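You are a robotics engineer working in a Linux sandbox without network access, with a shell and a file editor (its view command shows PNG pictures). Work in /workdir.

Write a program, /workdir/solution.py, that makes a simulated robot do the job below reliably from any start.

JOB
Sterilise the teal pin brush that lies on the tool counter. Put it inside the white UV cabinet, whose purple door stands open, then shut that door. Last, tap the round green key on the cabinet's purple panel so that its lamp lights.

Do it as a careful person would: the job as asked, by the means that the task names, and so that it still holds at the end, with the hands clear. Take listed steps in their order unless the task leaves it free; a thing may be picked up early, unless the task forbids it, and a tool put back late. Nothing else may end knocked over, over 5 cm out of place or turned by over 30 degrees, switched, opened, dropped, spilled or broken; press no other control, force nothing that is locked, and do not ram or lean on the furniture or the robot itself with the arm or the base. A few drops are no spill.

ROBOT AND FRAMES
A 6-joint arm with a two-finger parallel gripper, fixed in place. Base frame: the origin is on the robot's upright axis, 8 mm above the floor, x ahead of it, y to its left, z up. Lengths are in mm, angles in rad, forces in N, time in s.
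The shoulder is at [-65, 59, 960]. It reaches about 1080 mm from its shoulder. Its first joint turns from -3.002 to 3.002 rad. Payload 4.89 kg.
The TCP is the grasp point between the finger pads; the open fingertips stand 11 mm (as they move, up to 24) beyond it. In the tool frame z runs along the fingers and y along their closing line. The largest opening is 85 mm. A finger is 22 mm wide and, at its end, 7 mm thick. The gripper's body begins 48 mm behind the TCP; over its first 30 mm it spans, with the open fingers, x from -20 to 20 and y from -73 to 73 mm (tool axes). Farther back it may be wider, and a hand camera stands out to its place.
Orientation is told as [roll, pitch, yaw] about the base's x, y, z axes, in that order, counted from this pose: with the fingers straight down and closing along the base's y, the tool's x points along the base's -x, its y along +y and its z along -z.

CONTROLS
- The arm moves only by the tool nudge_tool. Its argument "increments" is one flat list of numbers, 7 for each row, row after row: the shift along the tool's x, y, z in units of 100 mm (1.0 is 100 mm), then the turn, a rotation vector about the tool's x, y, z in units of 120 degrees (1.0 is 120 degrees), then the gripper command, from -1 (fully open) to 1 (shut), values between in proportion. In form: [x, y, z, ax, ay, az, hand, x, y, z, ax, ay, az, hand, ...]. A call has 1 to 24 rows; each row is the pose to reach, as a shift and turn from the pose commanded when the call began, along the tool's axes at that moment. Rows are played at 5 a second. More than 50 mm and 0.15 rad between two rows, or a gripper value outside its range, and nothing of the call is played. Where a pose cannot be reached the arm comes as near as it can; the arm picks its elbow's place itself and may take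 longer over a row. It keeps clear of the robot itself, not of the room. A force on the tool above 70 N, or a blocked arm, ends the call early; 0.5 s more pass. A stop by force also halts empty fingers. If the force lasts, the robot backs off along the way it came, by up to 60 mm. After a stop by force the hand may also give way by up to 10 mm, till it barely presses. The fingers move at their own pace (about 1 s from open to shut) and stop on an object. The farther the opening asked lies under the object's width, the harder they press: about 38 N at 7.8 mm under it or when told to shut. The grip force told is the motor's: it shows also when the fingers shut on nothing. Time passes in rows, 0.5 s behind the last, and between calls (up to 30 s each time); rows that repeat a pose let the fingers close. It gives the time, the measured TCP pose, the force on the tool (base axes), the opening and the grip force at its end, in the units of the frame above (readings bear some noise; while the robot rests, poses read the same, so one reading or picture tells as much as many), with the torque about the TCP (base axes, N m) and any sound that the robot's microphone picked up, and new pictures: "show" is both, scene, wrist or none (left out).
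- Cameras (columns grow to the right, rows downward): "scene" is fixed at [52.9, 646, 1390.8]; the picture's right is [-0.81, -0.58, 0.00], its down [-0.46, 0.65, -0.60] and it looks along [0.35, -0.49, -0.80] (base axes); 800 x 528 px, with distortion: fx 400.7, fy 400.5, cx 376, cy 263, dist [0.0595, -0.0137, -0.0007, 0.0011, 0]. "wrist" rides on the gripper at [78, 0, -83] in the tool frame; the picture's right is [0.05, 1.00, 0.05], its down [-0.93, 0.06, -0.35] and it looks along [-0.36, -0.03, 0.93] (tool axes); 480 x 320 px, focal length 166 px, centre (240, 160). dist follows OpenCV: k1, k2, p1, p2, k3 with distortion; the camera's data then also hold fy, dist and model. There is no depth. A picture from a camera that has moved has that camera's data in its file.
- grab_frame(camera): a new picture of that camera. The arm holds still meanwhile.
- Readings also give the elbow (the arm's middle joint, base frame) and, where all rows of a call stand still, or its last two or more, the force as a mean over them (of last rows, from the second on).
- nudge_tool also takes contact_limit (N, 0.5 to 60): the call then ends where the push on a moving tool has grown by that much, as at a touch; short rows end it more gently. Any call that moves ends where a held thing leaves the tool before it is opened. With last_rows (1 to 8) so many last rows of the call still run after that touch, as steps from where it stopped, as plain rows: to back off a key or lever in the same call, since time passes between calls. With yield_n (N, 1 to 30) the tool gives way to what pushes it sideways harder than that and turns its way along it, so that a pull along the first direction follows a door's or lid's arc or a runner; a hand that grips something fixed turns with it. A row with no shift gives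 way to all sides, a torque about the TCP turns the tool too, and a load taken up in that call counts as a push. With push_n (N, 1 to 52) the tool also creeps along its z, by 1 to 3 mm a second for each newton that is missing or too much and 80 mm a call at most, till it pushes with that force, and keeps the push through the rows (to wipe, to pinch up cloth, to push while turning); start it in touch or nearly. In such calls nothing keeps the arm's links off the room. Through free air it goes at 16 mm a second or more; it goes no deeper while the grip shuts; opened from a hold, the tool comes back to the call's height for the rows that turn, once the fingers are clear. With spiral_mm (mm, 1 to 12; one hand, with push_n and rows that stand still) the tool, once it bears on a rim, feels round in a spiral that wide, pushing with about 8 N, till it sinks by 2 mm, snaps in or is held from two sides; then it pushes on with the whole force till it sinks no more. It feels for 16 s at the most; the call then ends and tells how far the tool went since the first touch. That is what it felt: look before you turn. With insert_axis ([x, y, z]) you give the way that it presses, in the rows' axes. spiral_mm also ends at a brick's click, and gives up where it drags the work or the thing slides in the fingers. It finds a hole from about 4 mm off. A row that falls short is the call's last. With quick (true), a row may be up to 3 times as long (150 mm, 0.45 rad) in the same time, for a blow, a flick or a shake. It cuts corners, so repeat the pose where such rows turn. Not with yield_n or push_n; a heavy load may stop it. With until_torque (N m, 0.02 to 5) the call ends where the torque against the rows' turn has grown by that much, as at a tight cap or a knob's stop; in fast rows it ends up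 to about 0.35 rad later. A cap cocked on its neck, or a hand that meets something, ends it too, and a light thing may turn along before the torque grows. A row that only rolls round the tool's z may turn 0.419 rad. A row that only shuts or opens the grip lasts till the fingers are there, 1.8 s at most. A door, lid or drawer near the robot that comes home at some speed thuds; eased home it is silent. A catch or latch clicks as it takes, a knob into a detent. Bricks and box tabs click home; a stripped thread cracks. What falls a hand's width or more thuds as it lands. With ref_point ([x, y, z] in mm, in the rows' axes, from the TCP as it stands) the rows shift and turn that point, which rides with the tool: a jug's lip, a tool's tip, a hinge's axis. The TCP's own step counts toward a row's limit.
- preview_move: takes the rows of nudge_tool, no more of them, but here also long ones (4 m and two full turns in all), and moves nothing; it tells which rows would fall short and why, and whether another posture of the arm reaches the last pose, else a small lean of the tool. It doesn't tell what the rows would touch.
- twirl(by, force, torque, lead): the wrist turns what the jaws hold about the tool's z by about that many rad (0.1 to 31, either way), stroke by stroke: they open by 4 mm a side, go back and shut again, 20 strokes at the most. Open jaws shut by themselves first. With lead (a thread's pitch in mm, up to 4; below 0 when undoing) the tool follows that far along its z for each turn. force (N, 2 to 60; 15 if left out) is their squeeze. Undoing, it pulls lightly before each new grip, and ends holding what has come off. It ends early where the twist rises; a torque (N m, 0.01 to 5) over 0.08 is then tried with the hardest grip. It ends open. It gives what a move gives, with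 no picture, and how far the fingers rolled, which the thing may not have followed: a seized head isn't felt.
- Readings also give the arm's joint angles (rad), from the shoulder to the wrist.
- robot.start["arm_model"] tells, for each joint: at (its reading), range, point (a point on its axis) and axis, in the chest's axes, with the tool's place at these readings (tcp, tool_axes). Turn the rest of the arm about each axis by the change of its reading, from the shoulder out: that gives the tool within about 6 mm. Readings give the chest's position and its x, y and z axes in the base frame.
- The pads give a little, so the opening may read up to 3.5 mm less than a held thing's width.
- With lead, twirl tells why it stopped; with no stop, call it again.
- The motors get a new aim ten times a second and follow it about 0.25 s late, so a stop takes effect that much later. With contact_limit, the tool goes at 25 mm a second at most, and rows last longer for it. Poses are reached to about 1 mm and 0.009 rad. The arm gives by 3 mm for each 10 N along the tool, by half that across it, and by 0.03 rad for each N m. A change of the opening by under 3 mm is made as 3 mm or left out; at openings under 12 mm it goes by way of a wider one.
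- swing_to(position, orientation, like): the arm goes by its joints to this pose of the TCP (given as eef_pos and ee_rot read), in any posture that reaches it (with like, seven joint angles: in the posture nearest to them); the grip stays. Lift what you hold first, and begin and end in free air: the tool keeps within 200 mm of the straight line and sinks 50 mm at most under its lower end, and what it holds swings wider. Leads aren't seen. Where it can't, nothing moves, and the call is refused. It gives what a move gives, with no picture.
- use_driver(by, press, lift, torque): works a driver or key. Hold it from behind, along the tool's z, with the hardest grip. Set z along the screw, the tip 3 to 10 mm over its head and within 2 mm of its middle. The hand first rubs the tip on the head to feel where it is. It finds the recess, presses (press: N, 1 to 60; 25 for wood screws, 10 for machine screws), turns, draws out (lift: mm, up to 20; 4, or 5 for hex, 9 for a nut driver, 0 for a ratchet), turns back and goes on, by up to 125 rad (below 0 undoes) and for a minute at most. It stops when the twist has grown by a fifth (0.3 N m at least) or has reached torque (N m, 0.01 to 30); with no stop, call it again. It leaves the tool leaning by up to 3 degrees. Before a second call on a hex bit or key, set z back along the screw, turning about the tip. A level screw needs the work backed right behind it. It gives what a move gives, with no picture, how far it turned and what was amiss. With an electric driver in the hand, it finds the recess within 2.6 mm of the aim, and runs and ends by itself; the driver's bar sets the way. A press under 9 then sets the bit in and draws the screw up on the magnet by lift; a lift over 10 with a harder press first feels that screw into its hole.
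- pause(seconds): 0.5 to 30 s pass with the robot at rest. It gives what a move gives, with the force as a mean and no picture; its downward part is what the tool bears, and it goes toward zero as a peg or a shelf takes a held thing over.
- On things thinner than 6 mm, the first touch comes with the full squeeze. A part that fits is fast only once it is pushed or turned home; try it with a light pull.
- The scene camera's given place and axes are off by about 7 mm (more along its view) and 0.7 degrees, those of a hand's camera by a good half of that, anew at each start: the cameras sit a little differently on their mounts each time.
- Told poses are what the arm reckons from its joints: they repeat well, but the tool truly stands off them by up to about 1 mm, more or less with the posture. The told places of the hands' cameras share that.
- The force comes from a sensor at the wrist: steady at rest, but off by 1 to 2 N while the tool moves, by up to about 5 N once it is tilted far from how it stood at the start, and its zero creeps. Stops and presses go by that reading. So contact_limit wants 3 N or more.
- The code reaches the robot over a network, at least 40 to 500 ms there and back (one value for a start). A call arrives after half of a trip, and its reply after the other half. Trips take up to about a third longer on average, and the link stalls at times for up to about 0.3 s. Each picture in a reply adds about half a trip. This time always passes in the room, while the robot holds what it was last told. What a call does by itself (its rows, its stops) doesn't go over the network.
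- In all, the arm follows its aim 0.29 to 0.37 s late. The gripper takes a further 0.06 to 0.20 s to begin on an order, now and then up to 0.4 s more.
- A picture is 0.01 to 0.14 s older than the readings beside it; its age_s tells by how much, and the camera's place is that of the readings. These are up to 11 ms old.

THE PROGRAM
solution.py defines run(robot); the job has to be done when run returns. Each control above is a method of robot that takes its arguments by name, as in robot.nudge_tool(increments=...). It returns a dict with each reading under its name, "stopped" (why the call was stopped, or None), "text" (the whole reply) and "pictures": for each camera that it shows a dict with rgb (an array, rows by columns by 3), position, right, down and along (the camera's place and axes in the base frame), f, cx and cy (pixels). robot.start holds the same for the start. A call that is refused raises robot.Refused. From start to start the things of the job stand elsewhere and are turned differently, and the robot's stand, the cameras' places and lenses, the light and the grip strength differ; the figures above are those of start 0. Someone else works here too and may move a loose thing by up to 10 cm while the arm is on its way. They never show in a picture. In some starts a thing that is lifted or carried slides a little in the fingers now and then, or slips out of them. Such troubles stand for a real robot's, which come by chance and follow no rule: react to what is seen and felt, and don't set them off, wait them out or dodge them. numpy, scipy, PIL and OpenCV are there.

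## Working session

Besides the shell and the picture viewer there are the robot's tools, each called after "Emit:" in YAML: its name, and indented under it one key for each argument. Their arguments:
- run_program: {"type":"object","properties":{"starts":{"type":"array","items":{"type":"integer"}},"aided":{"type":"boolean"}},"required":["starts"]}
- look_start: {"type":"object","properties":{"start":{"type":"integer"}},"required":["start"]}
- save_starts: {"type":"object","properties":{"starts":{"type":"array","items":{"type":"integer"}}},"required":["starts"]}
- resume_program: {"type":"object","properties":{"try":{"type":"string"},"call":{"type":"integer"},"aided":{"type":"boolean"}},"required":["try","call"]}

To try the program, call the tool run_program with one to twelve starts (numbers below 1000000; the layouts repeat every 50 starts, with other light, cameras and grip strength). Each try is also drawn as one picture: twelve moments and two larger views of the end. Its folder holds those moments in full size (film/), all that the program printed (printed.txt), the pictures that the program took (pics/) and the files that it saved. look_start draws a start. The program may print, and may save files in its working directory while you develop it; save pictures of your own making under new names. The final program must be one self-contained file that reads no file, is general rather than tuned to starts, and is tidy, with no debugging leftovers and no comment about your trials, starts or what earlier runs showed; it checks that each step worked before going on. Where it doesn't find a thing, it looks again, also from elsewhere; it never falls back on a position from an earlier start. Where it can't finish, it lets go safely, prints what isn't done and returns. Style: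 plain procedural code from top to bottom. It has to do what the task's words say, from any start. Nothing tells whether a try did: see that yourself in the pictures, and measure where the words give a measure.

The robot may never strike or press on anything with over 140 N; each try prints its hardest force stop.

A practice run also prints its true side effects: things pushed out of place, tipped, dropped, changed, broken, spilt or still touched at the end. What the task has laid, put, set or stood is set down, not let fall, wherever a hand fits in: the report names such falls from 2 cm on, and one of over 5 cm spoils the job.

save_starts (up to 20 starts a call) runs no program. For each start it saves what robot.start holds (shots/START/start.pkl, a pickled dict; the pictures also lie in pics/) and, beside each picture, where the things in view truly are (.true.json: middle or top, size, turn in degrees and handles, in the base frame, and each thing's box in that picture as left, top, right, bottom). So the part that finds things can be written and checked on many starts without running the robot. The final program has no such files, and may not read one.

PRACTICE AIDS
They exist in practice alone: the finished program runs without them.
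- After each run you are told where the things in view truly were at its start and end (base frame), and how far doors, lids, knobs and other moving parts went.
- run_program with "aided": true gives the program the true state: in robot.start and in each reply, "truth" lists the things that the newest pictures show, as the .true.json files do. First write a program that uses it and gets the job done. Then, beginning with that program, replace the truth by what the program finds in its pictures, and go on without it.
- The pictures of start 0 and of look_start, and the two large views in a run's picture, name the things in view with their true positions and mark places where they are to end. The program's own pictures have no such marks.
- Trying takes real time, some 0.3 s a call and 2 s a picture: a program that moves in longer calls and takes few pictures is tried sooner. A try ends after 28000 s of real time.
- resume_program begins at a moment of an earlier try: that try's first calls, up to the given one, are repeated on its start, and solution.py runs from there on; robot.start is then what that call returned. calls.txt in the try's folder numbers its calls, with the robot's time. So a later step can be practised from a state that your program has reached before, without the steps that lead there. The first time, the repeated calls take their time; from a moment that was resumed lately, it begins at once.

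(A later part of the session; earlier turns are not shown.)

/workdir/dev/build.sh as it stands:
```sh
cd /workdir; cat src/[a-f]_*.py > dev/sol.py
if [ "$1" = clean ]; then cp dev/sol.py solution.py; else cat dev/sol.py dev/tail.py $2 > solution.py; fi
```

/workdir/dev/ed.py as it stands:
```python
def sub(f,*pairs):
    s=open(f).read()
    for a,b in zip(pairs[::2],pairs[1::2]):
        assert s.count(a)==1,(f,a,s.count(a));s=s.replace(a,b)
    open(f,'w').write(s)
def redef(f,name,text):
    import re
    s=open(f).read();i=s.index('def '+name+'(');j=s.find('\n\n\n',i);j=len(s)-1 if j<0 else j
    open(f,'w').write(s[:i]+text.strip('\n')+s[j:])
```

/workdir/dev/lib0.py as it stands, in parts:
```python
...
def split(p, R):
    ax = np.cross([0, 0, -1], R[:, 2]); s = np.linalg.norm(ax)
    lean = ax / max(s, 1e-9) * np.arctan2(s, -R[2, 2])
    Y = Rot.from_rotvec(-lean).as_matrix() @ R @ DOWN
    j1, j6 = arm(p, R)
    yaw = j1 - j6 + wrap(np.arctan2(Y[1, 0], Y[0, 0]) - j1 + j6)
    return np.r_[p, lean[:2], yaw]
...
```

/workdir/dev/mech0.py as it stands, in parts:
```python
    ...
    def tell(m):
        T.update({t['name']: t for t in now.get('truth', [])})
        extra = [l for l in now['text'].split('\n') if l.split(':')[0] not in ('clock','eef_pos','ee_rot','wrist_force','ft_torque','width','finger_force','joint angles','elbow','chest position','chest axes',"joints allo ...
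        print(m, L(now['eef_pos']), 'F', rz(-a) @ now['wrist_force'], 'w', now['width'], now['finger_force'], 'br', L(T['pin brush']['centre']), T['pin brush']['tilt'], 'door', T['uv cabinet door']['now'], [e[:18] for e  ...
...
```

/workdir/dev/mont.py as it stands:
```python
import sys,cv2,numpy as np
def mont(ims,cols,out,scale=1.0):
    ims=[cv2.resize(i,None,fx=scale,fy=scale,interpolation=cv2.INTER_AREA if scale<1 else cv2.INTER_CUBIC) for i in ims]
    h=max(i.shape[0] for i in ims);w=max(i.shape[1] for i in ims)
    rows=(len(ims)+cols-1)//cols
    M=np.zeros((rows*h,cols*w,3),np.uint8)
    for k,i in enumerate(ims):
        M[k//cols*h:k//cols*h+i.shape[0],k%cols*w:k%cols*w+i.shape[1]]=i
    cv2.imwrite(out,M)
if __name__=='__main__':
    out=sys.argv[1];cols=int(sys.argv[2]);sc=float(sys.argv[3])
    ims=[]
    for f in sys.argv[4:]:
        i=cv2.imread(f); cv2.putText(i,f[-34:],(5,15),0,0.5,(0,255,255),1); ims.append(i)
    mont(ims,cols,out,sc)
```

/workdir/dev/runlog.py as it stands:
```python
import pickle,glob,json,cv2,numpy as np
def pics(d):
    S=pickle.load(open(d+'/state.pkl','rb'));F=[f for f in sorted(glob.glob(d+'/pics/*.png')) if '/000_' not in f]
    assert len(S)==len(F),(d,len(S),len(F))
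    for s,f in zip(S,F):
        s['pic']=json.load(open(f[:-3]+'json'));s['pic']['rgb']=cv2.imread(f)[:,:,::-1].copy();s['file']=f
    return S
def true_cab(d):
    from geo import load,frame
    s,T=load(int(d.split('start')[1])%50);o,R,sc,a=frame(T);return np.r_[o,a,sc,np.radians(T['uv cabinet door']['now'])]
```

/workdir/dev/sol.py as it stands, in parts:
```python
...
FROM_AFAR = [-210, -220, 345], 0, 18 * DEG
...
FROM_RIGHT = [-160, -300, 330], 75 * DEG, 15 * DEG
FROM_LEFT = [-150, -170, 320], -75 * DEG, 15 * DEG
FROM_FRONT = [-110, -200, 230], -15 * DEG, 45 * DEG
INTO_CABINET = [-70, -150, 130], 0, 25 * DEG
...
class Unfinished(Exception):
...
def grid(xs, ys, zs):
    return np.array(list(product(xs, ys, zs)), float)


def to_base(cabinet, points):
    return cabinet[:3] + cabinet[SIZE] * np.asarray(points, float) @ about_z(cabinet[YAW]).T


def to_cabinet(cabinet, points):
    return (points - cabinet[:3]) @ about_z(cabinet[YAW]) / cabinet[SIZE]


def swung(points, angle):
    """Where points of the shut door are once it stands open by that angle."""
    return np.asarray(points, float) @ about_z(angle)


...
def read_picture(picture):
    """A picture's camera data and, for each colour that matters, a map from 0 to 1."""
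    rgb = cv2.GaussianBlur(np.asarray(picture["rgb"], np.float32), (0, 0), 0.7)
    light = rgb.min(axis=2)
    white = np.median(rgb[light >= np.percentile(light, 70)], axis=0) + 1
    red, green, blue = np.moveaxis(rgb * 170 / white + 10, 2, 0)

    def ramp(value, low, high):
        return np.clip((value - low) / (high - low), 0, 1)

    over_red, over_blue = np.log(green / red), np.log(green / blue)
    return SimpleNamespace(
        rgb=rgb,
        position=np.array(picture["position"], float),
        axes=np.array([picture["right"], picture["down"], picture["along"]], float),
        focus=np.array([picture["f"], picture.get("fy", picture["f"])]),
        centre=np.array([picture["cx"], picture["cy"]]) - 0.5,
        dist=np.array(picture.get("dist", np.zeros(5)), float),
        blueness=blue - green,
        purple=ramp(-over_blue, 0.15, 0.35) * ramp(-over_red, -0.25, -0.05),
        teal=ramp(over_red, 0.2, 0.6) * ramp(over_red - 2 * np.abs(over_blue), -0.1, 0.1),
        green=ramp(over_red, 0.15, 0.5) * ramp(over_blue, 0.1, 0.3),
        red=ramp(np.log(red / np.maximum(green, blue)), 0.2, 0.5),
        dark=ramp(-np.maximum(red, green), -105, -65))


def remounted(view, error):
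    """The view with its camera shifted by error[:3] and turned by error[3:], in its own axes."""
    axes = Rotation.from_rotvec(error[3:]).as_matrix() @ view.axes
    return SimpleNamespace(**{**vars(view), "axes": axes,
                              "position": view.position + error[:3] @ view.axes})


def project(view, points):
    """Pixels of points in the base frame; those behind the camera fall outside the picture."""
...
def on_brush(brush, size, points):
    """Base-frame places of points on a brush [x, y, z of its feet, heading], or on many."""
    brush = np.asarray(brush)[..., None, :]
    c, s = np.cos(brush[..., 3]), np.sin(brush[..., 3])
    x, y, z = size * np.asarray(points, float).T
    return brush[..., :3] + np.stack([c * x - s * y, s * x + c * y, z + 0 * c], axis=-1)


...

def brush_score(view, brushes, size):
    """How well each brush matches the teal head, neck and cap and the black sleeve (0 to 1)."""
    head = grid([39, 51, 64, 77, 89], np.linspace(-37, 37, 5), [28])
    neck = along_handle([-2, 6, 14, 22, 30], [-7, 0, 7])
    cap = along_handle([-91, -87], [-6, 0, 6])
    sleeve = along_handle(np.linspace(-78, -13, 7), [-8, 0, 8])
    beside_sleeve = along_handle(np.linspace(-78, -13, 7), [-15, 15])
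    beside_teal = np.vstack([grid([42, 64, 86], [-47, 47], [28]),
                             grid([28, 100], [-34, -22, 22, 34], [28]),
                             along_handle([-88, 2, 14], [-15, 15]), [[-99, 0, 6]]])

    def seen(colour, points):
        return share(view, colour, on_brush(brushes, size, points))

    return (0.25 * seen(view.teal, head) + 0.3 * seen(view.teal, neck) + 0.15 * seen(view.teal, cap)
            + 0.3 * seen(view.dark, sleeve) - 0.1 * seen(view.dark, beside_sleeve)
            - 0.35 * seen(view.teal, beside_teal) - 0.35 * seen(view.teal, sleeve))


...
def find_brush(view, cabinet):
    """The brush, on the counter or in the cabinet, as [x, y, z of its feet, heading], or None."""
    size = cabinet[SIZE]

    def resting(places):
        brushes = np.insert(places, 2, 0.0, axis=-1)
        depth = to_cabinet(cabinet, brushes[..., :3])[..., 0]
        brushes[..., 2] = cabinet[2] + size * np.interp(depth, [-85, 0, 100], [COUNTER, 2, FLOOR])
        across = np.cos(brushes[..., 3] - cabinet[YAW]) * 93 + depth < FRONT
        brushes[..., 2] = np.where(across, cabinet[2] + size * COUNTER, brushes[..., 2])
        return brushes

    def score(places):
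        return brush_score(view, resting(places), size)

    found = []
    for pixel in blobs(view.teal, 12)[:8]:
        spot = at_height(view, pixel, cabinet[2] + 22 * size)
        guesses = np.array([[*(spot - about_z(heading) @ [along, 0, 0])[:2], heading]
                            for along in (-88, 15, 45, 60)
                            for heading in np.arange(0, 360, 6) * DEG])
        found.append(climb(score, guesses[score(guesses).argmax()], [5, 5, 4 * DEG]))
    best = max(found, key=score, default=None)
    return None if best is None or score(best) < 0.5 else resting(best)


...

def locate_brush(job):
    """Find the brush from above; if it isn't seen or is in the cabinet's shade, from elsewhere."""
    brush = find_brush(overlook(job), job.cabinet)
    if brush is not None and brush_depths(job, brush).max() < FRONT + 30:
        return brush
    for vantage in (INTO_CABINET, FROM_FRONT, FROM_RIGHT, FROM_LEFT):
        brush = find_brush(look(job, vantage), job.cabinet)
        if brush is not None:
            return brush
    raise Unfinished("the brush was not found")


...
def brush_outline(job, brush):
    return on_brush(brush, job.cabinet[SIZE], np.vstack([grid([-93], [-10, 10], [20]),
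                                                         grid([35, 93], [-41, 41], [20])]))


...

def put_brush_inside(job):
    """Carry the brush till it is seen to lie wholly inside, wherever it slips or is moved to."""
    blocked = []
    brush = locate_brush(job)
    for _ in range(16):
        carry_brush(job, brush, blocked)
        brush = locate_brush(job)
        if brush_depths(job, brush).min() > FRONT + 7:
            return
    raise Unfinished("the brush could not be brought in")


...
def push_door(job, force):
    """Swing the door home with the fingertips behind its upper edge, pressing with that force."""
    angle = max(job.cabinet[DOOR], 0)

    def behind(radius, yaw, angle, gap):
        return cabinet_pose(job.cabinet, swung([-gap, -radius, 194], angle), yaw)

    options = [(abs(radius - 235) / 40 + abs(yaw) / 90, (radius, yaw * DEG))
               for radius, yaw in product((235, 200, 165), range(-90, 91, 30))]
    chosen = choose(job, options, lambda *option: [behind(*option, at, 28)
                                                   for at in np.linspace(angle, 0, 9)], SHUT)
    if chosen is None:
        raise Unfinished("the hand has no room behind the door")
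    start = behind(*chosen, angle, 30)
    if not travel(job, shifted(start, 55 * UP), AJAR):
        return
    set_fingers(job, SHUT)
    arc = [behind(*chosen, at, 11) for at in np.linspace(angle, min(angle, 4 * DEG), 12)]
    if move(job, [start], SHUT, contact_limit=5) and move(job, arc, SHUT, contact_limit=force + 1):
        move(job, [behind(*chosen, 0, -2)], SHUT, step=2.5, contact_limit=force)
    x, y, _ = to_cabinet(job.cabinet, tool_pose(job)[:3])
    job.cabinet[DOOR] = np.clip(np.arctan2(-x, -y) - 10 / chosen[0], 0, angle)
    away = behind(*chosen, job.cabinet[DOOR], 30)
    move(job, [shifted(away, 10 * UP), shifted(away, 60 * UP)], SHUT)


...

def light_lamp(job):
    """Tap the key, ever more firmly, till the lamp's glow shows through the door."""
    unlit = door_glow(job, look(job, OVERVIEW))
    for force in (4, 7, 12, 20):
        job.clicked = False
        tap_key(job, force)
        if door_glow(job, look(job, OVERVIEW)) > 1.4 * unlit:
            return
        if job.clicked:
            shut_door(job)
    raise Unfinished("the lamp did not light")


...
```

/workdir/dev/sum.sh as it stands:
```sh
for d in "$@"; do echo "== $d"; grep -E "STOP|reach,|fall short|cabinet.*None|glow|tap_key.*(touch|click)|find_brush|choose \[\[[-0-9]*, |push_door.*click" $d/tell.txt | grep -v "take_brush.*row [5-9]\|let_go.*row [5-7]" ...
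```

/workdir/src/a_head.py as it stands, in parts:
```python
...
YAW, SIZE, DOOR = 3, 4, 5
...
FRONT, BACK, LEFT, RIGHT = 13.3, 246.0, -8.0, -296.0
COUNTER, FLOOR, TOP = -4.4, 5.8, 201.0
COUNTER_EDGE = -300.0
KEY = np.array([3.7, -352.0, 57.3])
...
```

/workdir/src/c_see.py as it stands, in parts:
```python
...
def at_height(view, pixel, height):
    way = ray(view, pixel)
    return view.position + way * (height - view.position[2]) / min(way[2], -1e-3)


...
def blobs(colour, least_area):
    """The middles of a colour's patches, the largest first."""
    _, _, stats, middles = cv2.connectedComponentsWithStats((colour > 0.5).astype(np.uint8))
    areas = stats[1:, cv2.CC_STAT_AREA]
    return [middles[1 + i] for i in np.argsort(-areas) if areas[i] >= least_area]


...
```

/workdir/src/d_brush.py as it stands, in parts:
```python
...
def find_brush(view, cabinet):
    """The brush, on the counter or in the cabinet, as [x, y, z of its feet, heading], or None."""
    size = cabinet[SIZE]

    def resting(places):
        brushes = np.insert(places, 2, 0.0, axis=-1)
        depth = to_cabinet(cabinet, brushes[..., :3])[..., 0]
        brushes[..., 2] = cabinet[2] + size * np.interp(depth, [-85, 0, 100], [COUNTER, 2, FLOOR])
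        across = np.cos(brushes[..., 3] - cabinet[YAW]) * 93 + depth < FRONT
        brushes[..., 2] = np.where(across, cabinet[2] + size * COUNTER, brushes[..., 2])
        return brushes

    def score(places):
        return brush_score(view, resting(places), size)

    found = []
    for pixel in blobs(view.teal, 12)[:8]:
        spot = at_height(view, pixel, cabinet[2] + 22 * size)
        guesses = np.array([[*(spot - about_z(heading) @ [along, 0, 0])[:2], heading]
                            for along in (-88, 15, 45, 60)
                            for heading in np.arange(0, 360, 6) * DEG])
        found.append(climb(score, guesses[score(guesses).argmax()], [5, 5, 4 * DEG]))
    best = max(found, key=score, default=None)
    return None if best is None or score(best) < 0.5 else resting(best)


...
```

```bash
cd /workdir && cat > dev/sum2.sh <<'EOF'
sh dev/sum.sh "$@" | sed 's/ room 1[0-9]//g; s/\[\[-66,0,0,45,0,44\]\]/IN/g; s/\[\[-18,0,0,0,0,44\]\]/V/g; s/|door STOP click r[0-9]*|glow \([0-9]*\)|key a touch in row \([0-9]*\) click|glow \([0-9]*\)|/ OK \1 r\2 \3/; s/br \[-1[01][0-9] -15[0-9] -4\] h -*[012] s0...|/staged|/g; s/br \[ 12[0-9] -15[0-9] 5\] h -*[012] s/in /g' | paste - - | sed 's/== runs\///'
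for d in "$@"; do grep -H "travel\|fly_over\|look_twice \[" $d/tell.txt | grep -E "miss ([5-9]|[0-9][0-9]+) |F([6-9]|[0-9][0-9]) " | cut -c1-140; done
EOF
sh dev/sum2.sh runs/017_*
```

```text
017_start211	br [-150 -189 -4] h 89 s0.87|V|staged|IN|in 0.69|in 0.69|door click|door STOP r9|glow 30|key a touch in row 13 click|glow 94|
017_start212	br [-158 -240 -4] h 68 s0.82|V|br [-108 -102 -4] h -9 s0.85|IN|br None|br [ 125 -141 5] h -8 s0.68 OK 22 r14 75
017_start214	br [-189 -190 -4] h 21 s0.76|V|staged|IN|carry_brush [-146 -151 48]F1 w 0.0 STOP stopped in row 7: the held thing left the tool|br [ -93 -151 -4] h 1 s0.96|IN|let_go [ 57 -151 38]F2 w 21 STOP r4|in 0.72|in 0.79 OK 26 r13 85
017_start215	br [-127 -103 -4] h -162 s0.78|V|carry_brush [ -99 -124 53]F19 w 0.0 STOP r3|br [-115 -131 -4] h -161 s0.76|[[10,0,0,0,0,44]]|carry_brush [ -98 -152 37]F1 w 19 STOP r5|let_go [ -98 -152 37]F1 w 19 STOP r2|staged|IN|carry_brush [-155 -153 51]F3 w 0.0 STOP stopped in row 7: the held thing left the tool|staged|IN|in 0.58|in 0.74 OK 27 r13 87
017_start217	br [-228 -213 -4] h -82 s0.66|V|let_go [-126 -151 18]F1 w 19 STOP r8|staged|IN|in 0.56|in 0.71 OK 22 r13 69
017_start219	spot_cabinet None|br [-182 -153 -4] h -66 s0.87|V|let_go [-126 -152 16]F2 w 20 STOP r8|staged|IN|in 0.71|in 0.77 OK 26 r12 85
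017_start221	br [-153 -170 -4] h -89 s0.88|V|br [ -93 -183 -4] h -87 s0.91|V|staged|IN|in 0.77|in 0.79 OK 31 r14 96
017_start222	br [-157 -153 -4] h -102 s0.84|V|br [-171 -217 -4] h -101 s0.85|V|staged|IN|in 0.62|in 0.72 OK 31 r12 102
017_start223	br [-137 -287 -4] h 160 s0.84|[[-18,0,180,0,0,44]]|staged|IN|let_go [ 57 -152 38 ]F3 w 19 STOP r4|in 0.62|in 0.72 OK 24 r14 81
017_start224	br [-157 -192 -4] h 65 s0.82|V|staged|IN|in 0.65|in 0.72 OK 27 r13 85
017_start226	br [-111 -245 -4] h 86 s0.82|V|staged|IN|in 0.58|in 0.67 OK 27 r13 84
017_start227	br [-167 -317 -4] h -108 s0.88|[[-18,0,180,0,0,44]]|staged|IN|br [-176 -78 -4] h 1 s0.89|[[-18,0,0,15,45,44]] room 9|take_brush [-194 -78 26]F2 w 44 STOP r4|staged|IN|in 0.67|in 0.77 OK 25 r13 80
```

View /workdir/runs/017_start227/film.png

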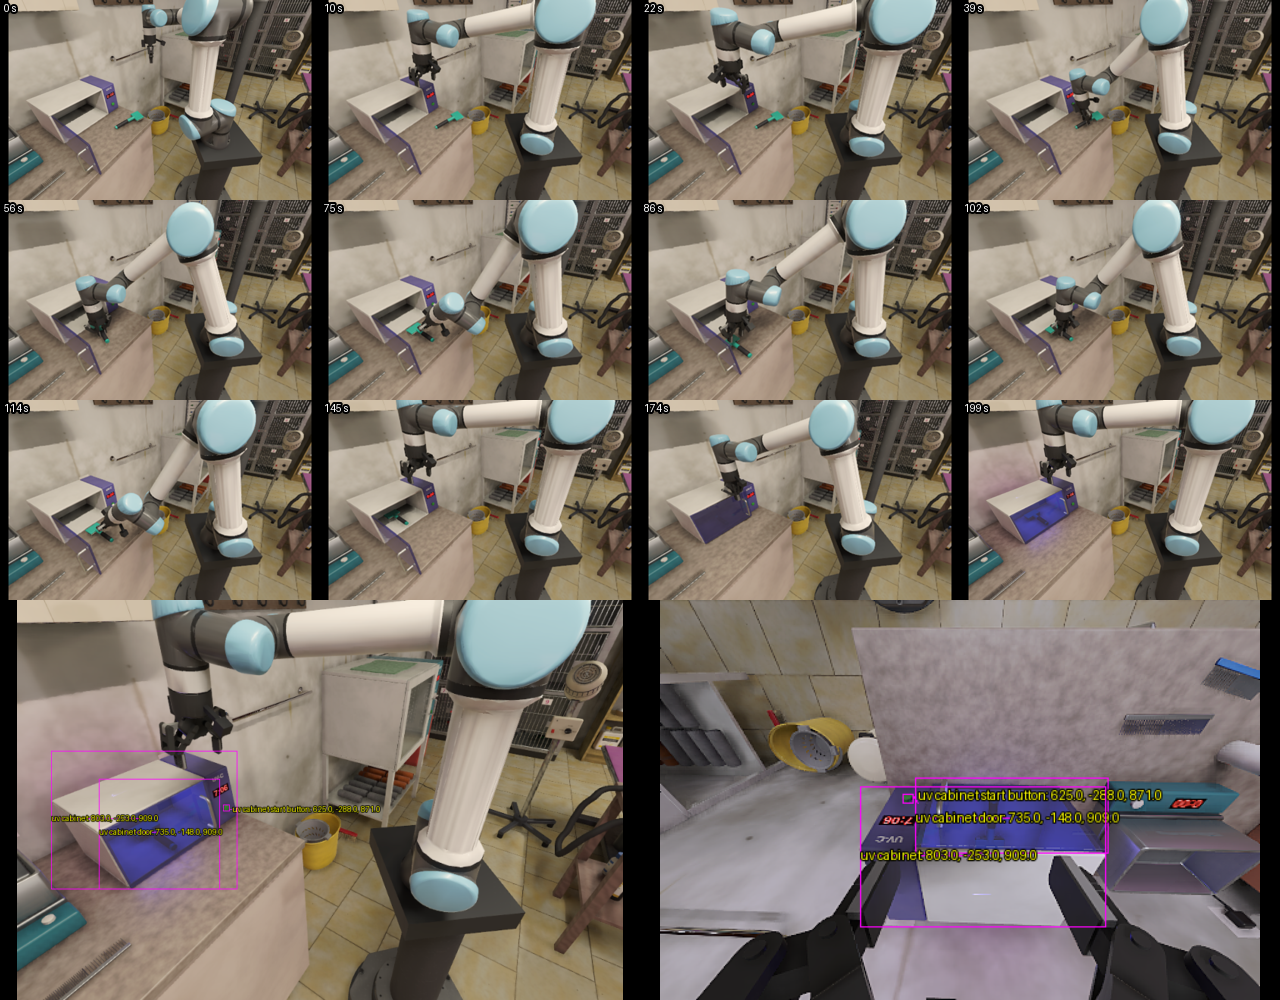

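```bash
cd /workdir && python3 - <<'EOF'
import sys; sys.path.insert(0,'dev')
from sol import *
from runlog import *
from mont import mont
ims=[]
for d,w,k in(('017_start217','overlook',0),('017_start214','overlook',0),('016_start207','overlook',0),('017_start212','overlook',2),('017_start212','locate',0),('017_start226','locate',0)):
    s=[s for s in pics('runs/'+d) if s['who'].startswith(w)][k];v=remounted(read_picture(s['pic']),s['mount']);c=s['cabinet']
    im=s['pic']['rgb'][:,:,::-1].copy();b=find_brush(v,c);print(s['pic']['f'])
    if b is not None:
        for p in project(v,brush_outline(SimpleNamespace(cabinet=c),b)): cv2.circle(im,tuple(p.round().astype(int).tolist()),1,(0,0,255),-1)
    ims.append(im)
mont(ims,3,'dev/m1.png',1)
print(sorted({round(pics(d)[-1]['pic']['f']) for d in glob.glob('runs/01[3-7]*')}))
EOF
```

```text
159.5
172.5
176.6
158.6
158.6
159.2
[146, 147, 152, 153, 154, 157, 158, 159, 160, 161, 163, 167, 169, 170, 172, 173, 174, 175, 177, 178, 179, 180, 181]
```

View /workdir/dev/m1.png

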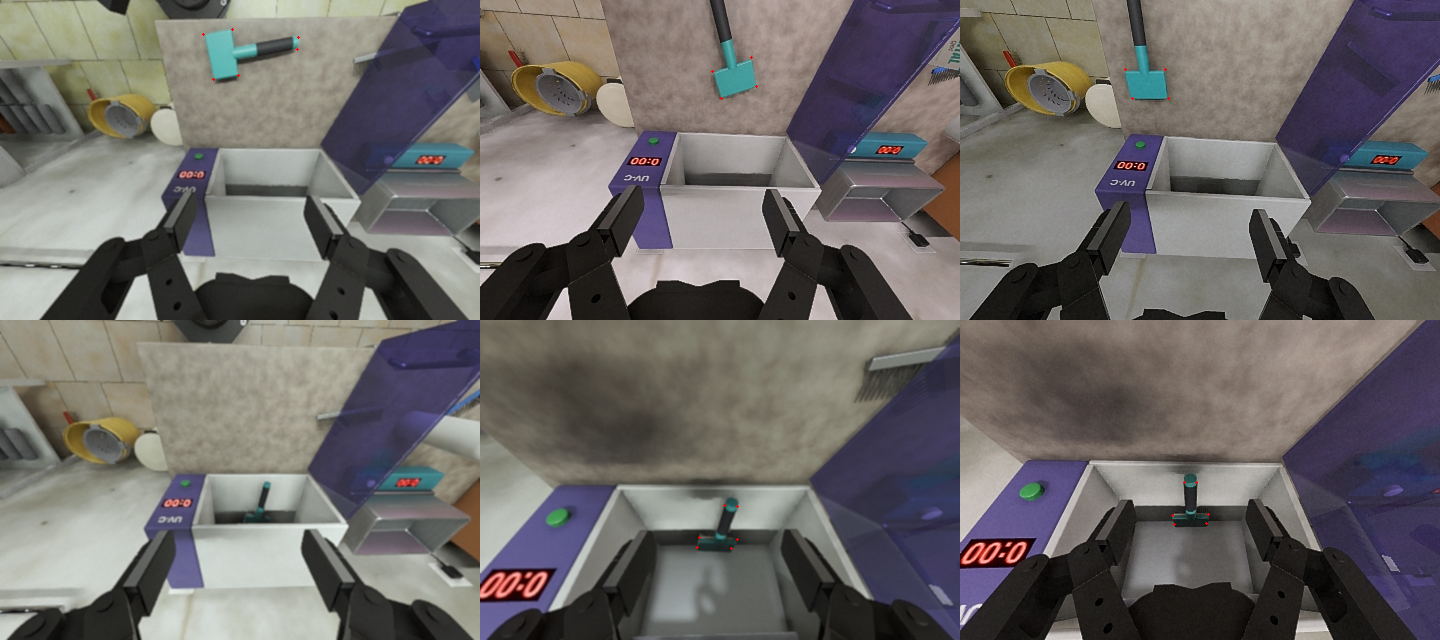

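```bash
cd /workdir && cat > dev/t14.py <<'EOF'
import sys,time
from runlog import *
import sol
src=open('dev/sol.py').read()
def variant(*pairs):
    s=src
    for a,b in zip(pairs[::2],pairs[1::2]): assert a in s;s=s.replace(a,b)
    g={};exec(s,g);return g
VS={'now':variant(),'t.15-.45':variant('ramp(over_red, 0.2, 0.6)','ramp(over_red, 0.15, 0.45)'),
    't.12-.35':variant('ramp(over_red, 0.2, 0.6)','ramp(over_red, 0.12, 0.35)')}
items=[]
for d in sorted(glob.glob('runs/01[367]_*')):
    last=None
    for s in pics(d):
        w=s['who'].split('>')[0]
        if w in('overlook','locate_brush'):
            b=sol.find_brush(sol.remounted(sol.read_picture(s['pic']),s['mount']),s['cabinet'])
            if b is None: continue
            last=b;inside=sol.to_cabinet(s['cabinet'],b[:3])[0]>0
            if w=='overlook' and inside: continue
            items.append(('in' if inside else 'over',s,b))
        elif w in('carry_brush','put_brush_inside'):
            if sol.brush_score(sol.remounted(sol.read_picture(s['pic']),s['mount']),last,s['cabinet'][4])>.5: items.append(('low',s,last))
def mod(p,gain,sat=1):
    x=p['rgb'].astype(float);m=x.mean(2,keepdims=True);x=m+(x-m)*sat
    return {**p,'rgb':np.clip(x*gain,0,255)}
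for name,g in VS.items():
  for lab,gain,sat in(('as is',1,1),('bright',1.2,.85),('dark',.7,.85),('warm',[1.1,1,.9],1),('cool',[.9,1,1.1],1)):
    R={}
    for k,s,b in items:
        v=g['remounted'](g['read_picture'](mod(s['pic'],gain,sat)),s['mount']);R.setdefault(k,[]).append(g['brush_score'](v,b,s['cabinet'][4]))
    print(name,lab,{k:np.percentile(x,[0,5,50]).round(2).tolist() for k,x in R.items()})
EOF
python3 dev/t14.py
```

```text
now as is {'over': [0.52, 0.66, 0.88], 'low': [0.64, 0.67, 0.79], 'in': [0.67, 0.68, 0.74]}
now bright {'over': [0.42, 0.52, 0.78], 'low': [0.58, 0.63, 0.75], 'in': [0.6, 0.62, 0.69]}
now dark {'over': [0.44, 0.53, 0.78], 'low': [0.58, 0.63, 0.75], 'in': [0.6, 0.62, 0.69]}
now warm {'over': [0.51, 0.65, 0.88], 'low': [0.64, 0.67, 0.78], 'in': [0.67, 0.68, 0.74]}
now cool {'over': [0.52, 0.66, 0.88], 'low': [0.64, 0.67, 0.79], 'in': [0.67, 0.68, 0.74]}
t.15-.45 as is {'over': [0.56, 0.72, 0.92], 'low': [0.66, 0.69, 0.82], 'in': [0.73, 0.74, 0.79]}
t.15-.45 bright {'over': [0.54, 0.71, 0.9], 'low': [0.65, 0.68, 0.8], 'in': [0.7, 0.71, 0.77]}
t.15-.45 dark {'over': [0.55, 0.71, 0.9], 'low': [0.65, 0.68, 0.8], 'in': [0.7, 0.71, 0.77]}
t.15-.45 warm {'over': [0.56, 0.72, 0.92], 'low': [0.66, 0.69, 0.82], 'in': [0.73, 0.74, 0.79]}
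t.15-.45 cool {'over': [0.56, 0.72, 0.92], 'low': [0.66, 0.69, 0.82], 'in': [0.73, 0.74, 0.79]}
t.12-.35 as is {'over': [0.57, 0.72, 0.93], 'low': [0.67, 0.7, 0.83], 'in': [0.75, 0.76, 0.82]}
t.12-.35 bright {'over': [0.56, 0.72, 0.93], 'low': [0.67, 0.69, 0.83], 'in': [0.74, 0.75, 0.8]}
t.12-.35 dark {'over': [0.56, 0.72, 0.93], 'low': [0.67, 0.69, 0.83], 'in': [0.74, 0.75, 0.8]}
t.12-.35 warm {'over': [0.57, 0.72, 0.93], 'low': [0.67, 0.7, 0.83], 'in': [0.75, 0.76, 0.82]}
t.12-.35 cool {'over': [0.57, 0.72, 0.93], 'low': [0.67, 0.7, 0.84], 'in': [0.75, 0.76, 0.82]}
```

```bash
cd /workdir && python3 - <<'EOF'
import sys; sys.path.insert(0,'dev')
from ed import *
sub('src/c_see.py','ramp(over_red, 0.2, 0.6)','ramp(over_red, 0.15, 0.45)')
sub('src/f_job.py','(INTO_CABINET, FROM_FRONT, FROM_RIGHT, FROM_LEFT)','(INTO_CABINET, FROM_FRONT, FROM_AFAR, FROM_RIGHT, FROM_LEFT)')
EOF
sh dev/build.sh; cat > dev/t15.py <<'EOF'
import sys,time
from runlog import *
import old
src=open('dev/sol.py').read();g={};exec(src.replace('score(best) < 0.5','score(best) < 0.'),g);sol=type(sys)('s');vars(sol).update(g)
np.set_printoptions(precision=2,suppress=True)
D=[];F=[]
for d in sorted(glob.glob('runs/01[367]_*'))[int(sys.argv[1])::2]:
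    S=pics(d);L=[s for s in S if s['who'].startswith('overlook')][0]
    first=old.find_brush(old.remounted(old.read_picture(L['pic']),L['mount']),L['cabinet'])
    for s in S:
        w=s['who'].split('>')[0]
        if s['cam']!='wrist' or w in('carry_brush','put_brush_inside','survey','light_lamp'): continue
        early=s['n']<L['n'];c,m=(L['cabinet'],L['mount']) if early else (s['cabinet'],s['mount'])
        v=sol.remounted(sol.read_picture(s['pic']),m)
        b=first if early else old.find_brush(old.remounted(old.read_picture(s['pic']),m),c)
        if b is not None and not early:
            n=sol.find_brush(v,c);D.append(np.linalg.norm(n[:2]-b[:2]));sc=sol.brush_score(v,n,c[4])
            if D[-1]>5 or sc<.66 and sol.to_cabinet(c,n[:3])[0]<0: print('diff',d,s['n'],w,sol.to_cabinet(c,b[:3]),sol.to_cabinet(c,n[:3]),round(sc,2))
        if b is None: b=np.r_[sol.to_base(c,[124,-150,5]),c[3]]
        P=sol.project(v,sol.on_brush(b,c[4],sol.grid([-110,110],[-55,55],[0,35]))).astype(np.int32)
        t=np.ascontiguousarray(v.teal);cv2.fillConvexPoly(t,cv2.convexHull(P),0);v.teal=t
        n=sol.find_brush(v,c)
        if n is not None:
            F.append(sol.brush_score(v,n,c[4]))
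            if F[-1]>.42: print('false',d[5:],s['n'],w,sol.to_cabinet(c,n[:3]).round(),round(F[-1],2))
print(np.percentile(D,[50,95,100]),np.percentile(F,[50,95,100]))
EOF
python3 dev/t15.py 0 > /tmp/a & python3 dev/t15.py 1 > /tmp/b; wait; cat /tmp/a /tmp/b | grep -v ^false; cat /tmp/a /tmp/b | grep -c ^false; cat /tmp/a /tmp/b | grep ^false | awk '{print $NF, $0}' | sort -rn | head -24 | cut -d' ' -f3-
```

```text
diff runs/013_start13 77 overlook [-26.08 184.7    0.04] [-26.43 183.69   0.01] 0.56
diff runs/013_start73 62 overlook [-21.47 265.06   0.38] [-22.14 264.83   0.33] 0.58
diff runs/017_start223 62 overlook [-20.78 265.16   0.44] [-20.89 265.49   0.43] 0.58
[0.53 1.29 1.97] [0.43 0.55 0.58]
diff runs/016_start213 61 overlook [-25.23 184.4    0.1 ] [-25.77 184.19   0.06] 0.58
[0.5  1.99 3.  ] [0.44 0.55 0.61]
269
017_start215 61 overlook [ -9. 269.   1.] 0.61
017_start215 17 overlook [-12. 269.   1.] 0.61
016_start220 3 measure_cabinet [ -3. 174.   2.] 0.61
017_start215 76 overlook [-10. 269.   1.] 0.6
017_start215 80 overlook [-10. 269.   1.] 0.59
017_start215 47 overlook [-10. 269.   1.] 0.59
017_start215 31 overlook [-12. 267.   1.] 0.59
017_start226 7 look_twice [ -5. 299.   2.] 0.58
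016_start210 7 look_twice [-14. 319.   1.] 0.58
013_start54 7 look_twice [ -2. 178.   2.] 0.58
017_start215 3 measure_cabinet [-14. 243.   1.] 0.57
013_start73 7 look_twice [-23. 310.   0.] 0.57
013_start73 53 overlook [-22. 302.   0.] 0.57
013_start73 3 measure_cabinet [-19. 267.   1.] 0.57
013_start62 3 measure_cabinet [-18. 171.   1.] 0.57
017_start223 49 overlook [-20. 304.   0.] 0.56
016_start220 7 look_twice [ 51. 208.  -4.] 0.56
016_start213 7 look_twice [-15. 302.   1.] 0.56
013_start73 5 look_twice [-19. 289.   1.] 0.56
013_start18 3 measure_cabinet [-13. 162.   1.] 0.56
013_start13 5 look_twice [-18. 270.   1.] 0.56
017_start223 53 overlook [-18. 305.   1.] 0.55
017_start223 3 measure_cabinet [-21. 267.   0.] 0.55
017_start223 17 overlook [-19. 303.   1.] 0.55
```

```bash
cd /workdir && python3 - <<'EOF'
import sys; sys.path.insert(0,'dev')
from ed import *
sub('src/d_brush.py','''    """The brush, on the counter or in the cabinet, as [x, y, z of its feet, heading], or None."""
''','''    """The brush as [x, y, z of its feet, heading], or None.

    It is sought before and in the cabinet, since other teal things stand beyond the door.
    """
''','''    found = []
    for pixel in blobs(view.teal, 12)[:8]:
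        spot = at_height(view, pixel, cabinet[2] + 22 * size)
''','''    def at_hand(spot):
        x, y, _ = local = to_cabinet(cabinet, spot)
        return COUNTER_EDGE - 30 < x < BACK and y > -460 and swung(local, -cabinet[DOOR])[0] > 0

    spots = [at_height(view, pixel, cabinet[2] + 22 * size) for pixel in blobs(view.teal, 12)]
    found = []
    for spot in filter(at_hand, spots[:20]):
''')
sub('src/d_brush.py','''        return COUNTER_EDGE - 30 < x < BACK and y > -460 and swung(local, -cabinet[DOOR])[0] > 0
''','''        return COUNTER_EDGE - 30 < x < BACK and COUNTER_END - 30 < y < max(-0.3 * x, 0)
''','x, y, _ = local = to_cabinet','x, y, _ = to_cabinet')
sub('src/a_head.py','COUNTER_EDGE = -300.0','COUNTER_EDGE, COUNTER_END = -300.0, -430.0')
EOF
sh dev/build.sh; sed -i 's/F\[-1\]>.42/F[-1]>.33/; s/if b is not None and not early:/if b is not None and sol.to_cabinet(c,b[:3])[1]>0: b=None\n        if b is not None and not early:/' dev/t15.py; python3 dev/t15.py 0 > /tmp/a & python3 dev/t15.py 1 > /tmp/b; wait; cat /tmp/a /tmp/b | grep -v ^false; cat /tmp/a /tmp/b | grep -c ^false; cat /tmp/a /tmp/b | grep ^false | awk '{print $NF, $0}' | sort -rn | head -12 | cut -d' ' -f3-
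```

```text
[0.52 1.31 1.97] [0.21 0.28 0.33]
[0.5  2.01 3.  ] [0.21 0.28 0.36]
4
013_start79 3 measure_cabinet [-205. -432.   -4.] 0.36
013_start79 9 look_twice [-275. -325.   -4.] 0.35
013_start79 7 look_twice [-237. -421.   -4.] 0.35
013_start79 11 look_twice [-288. -310.   -4.] 0.34
```

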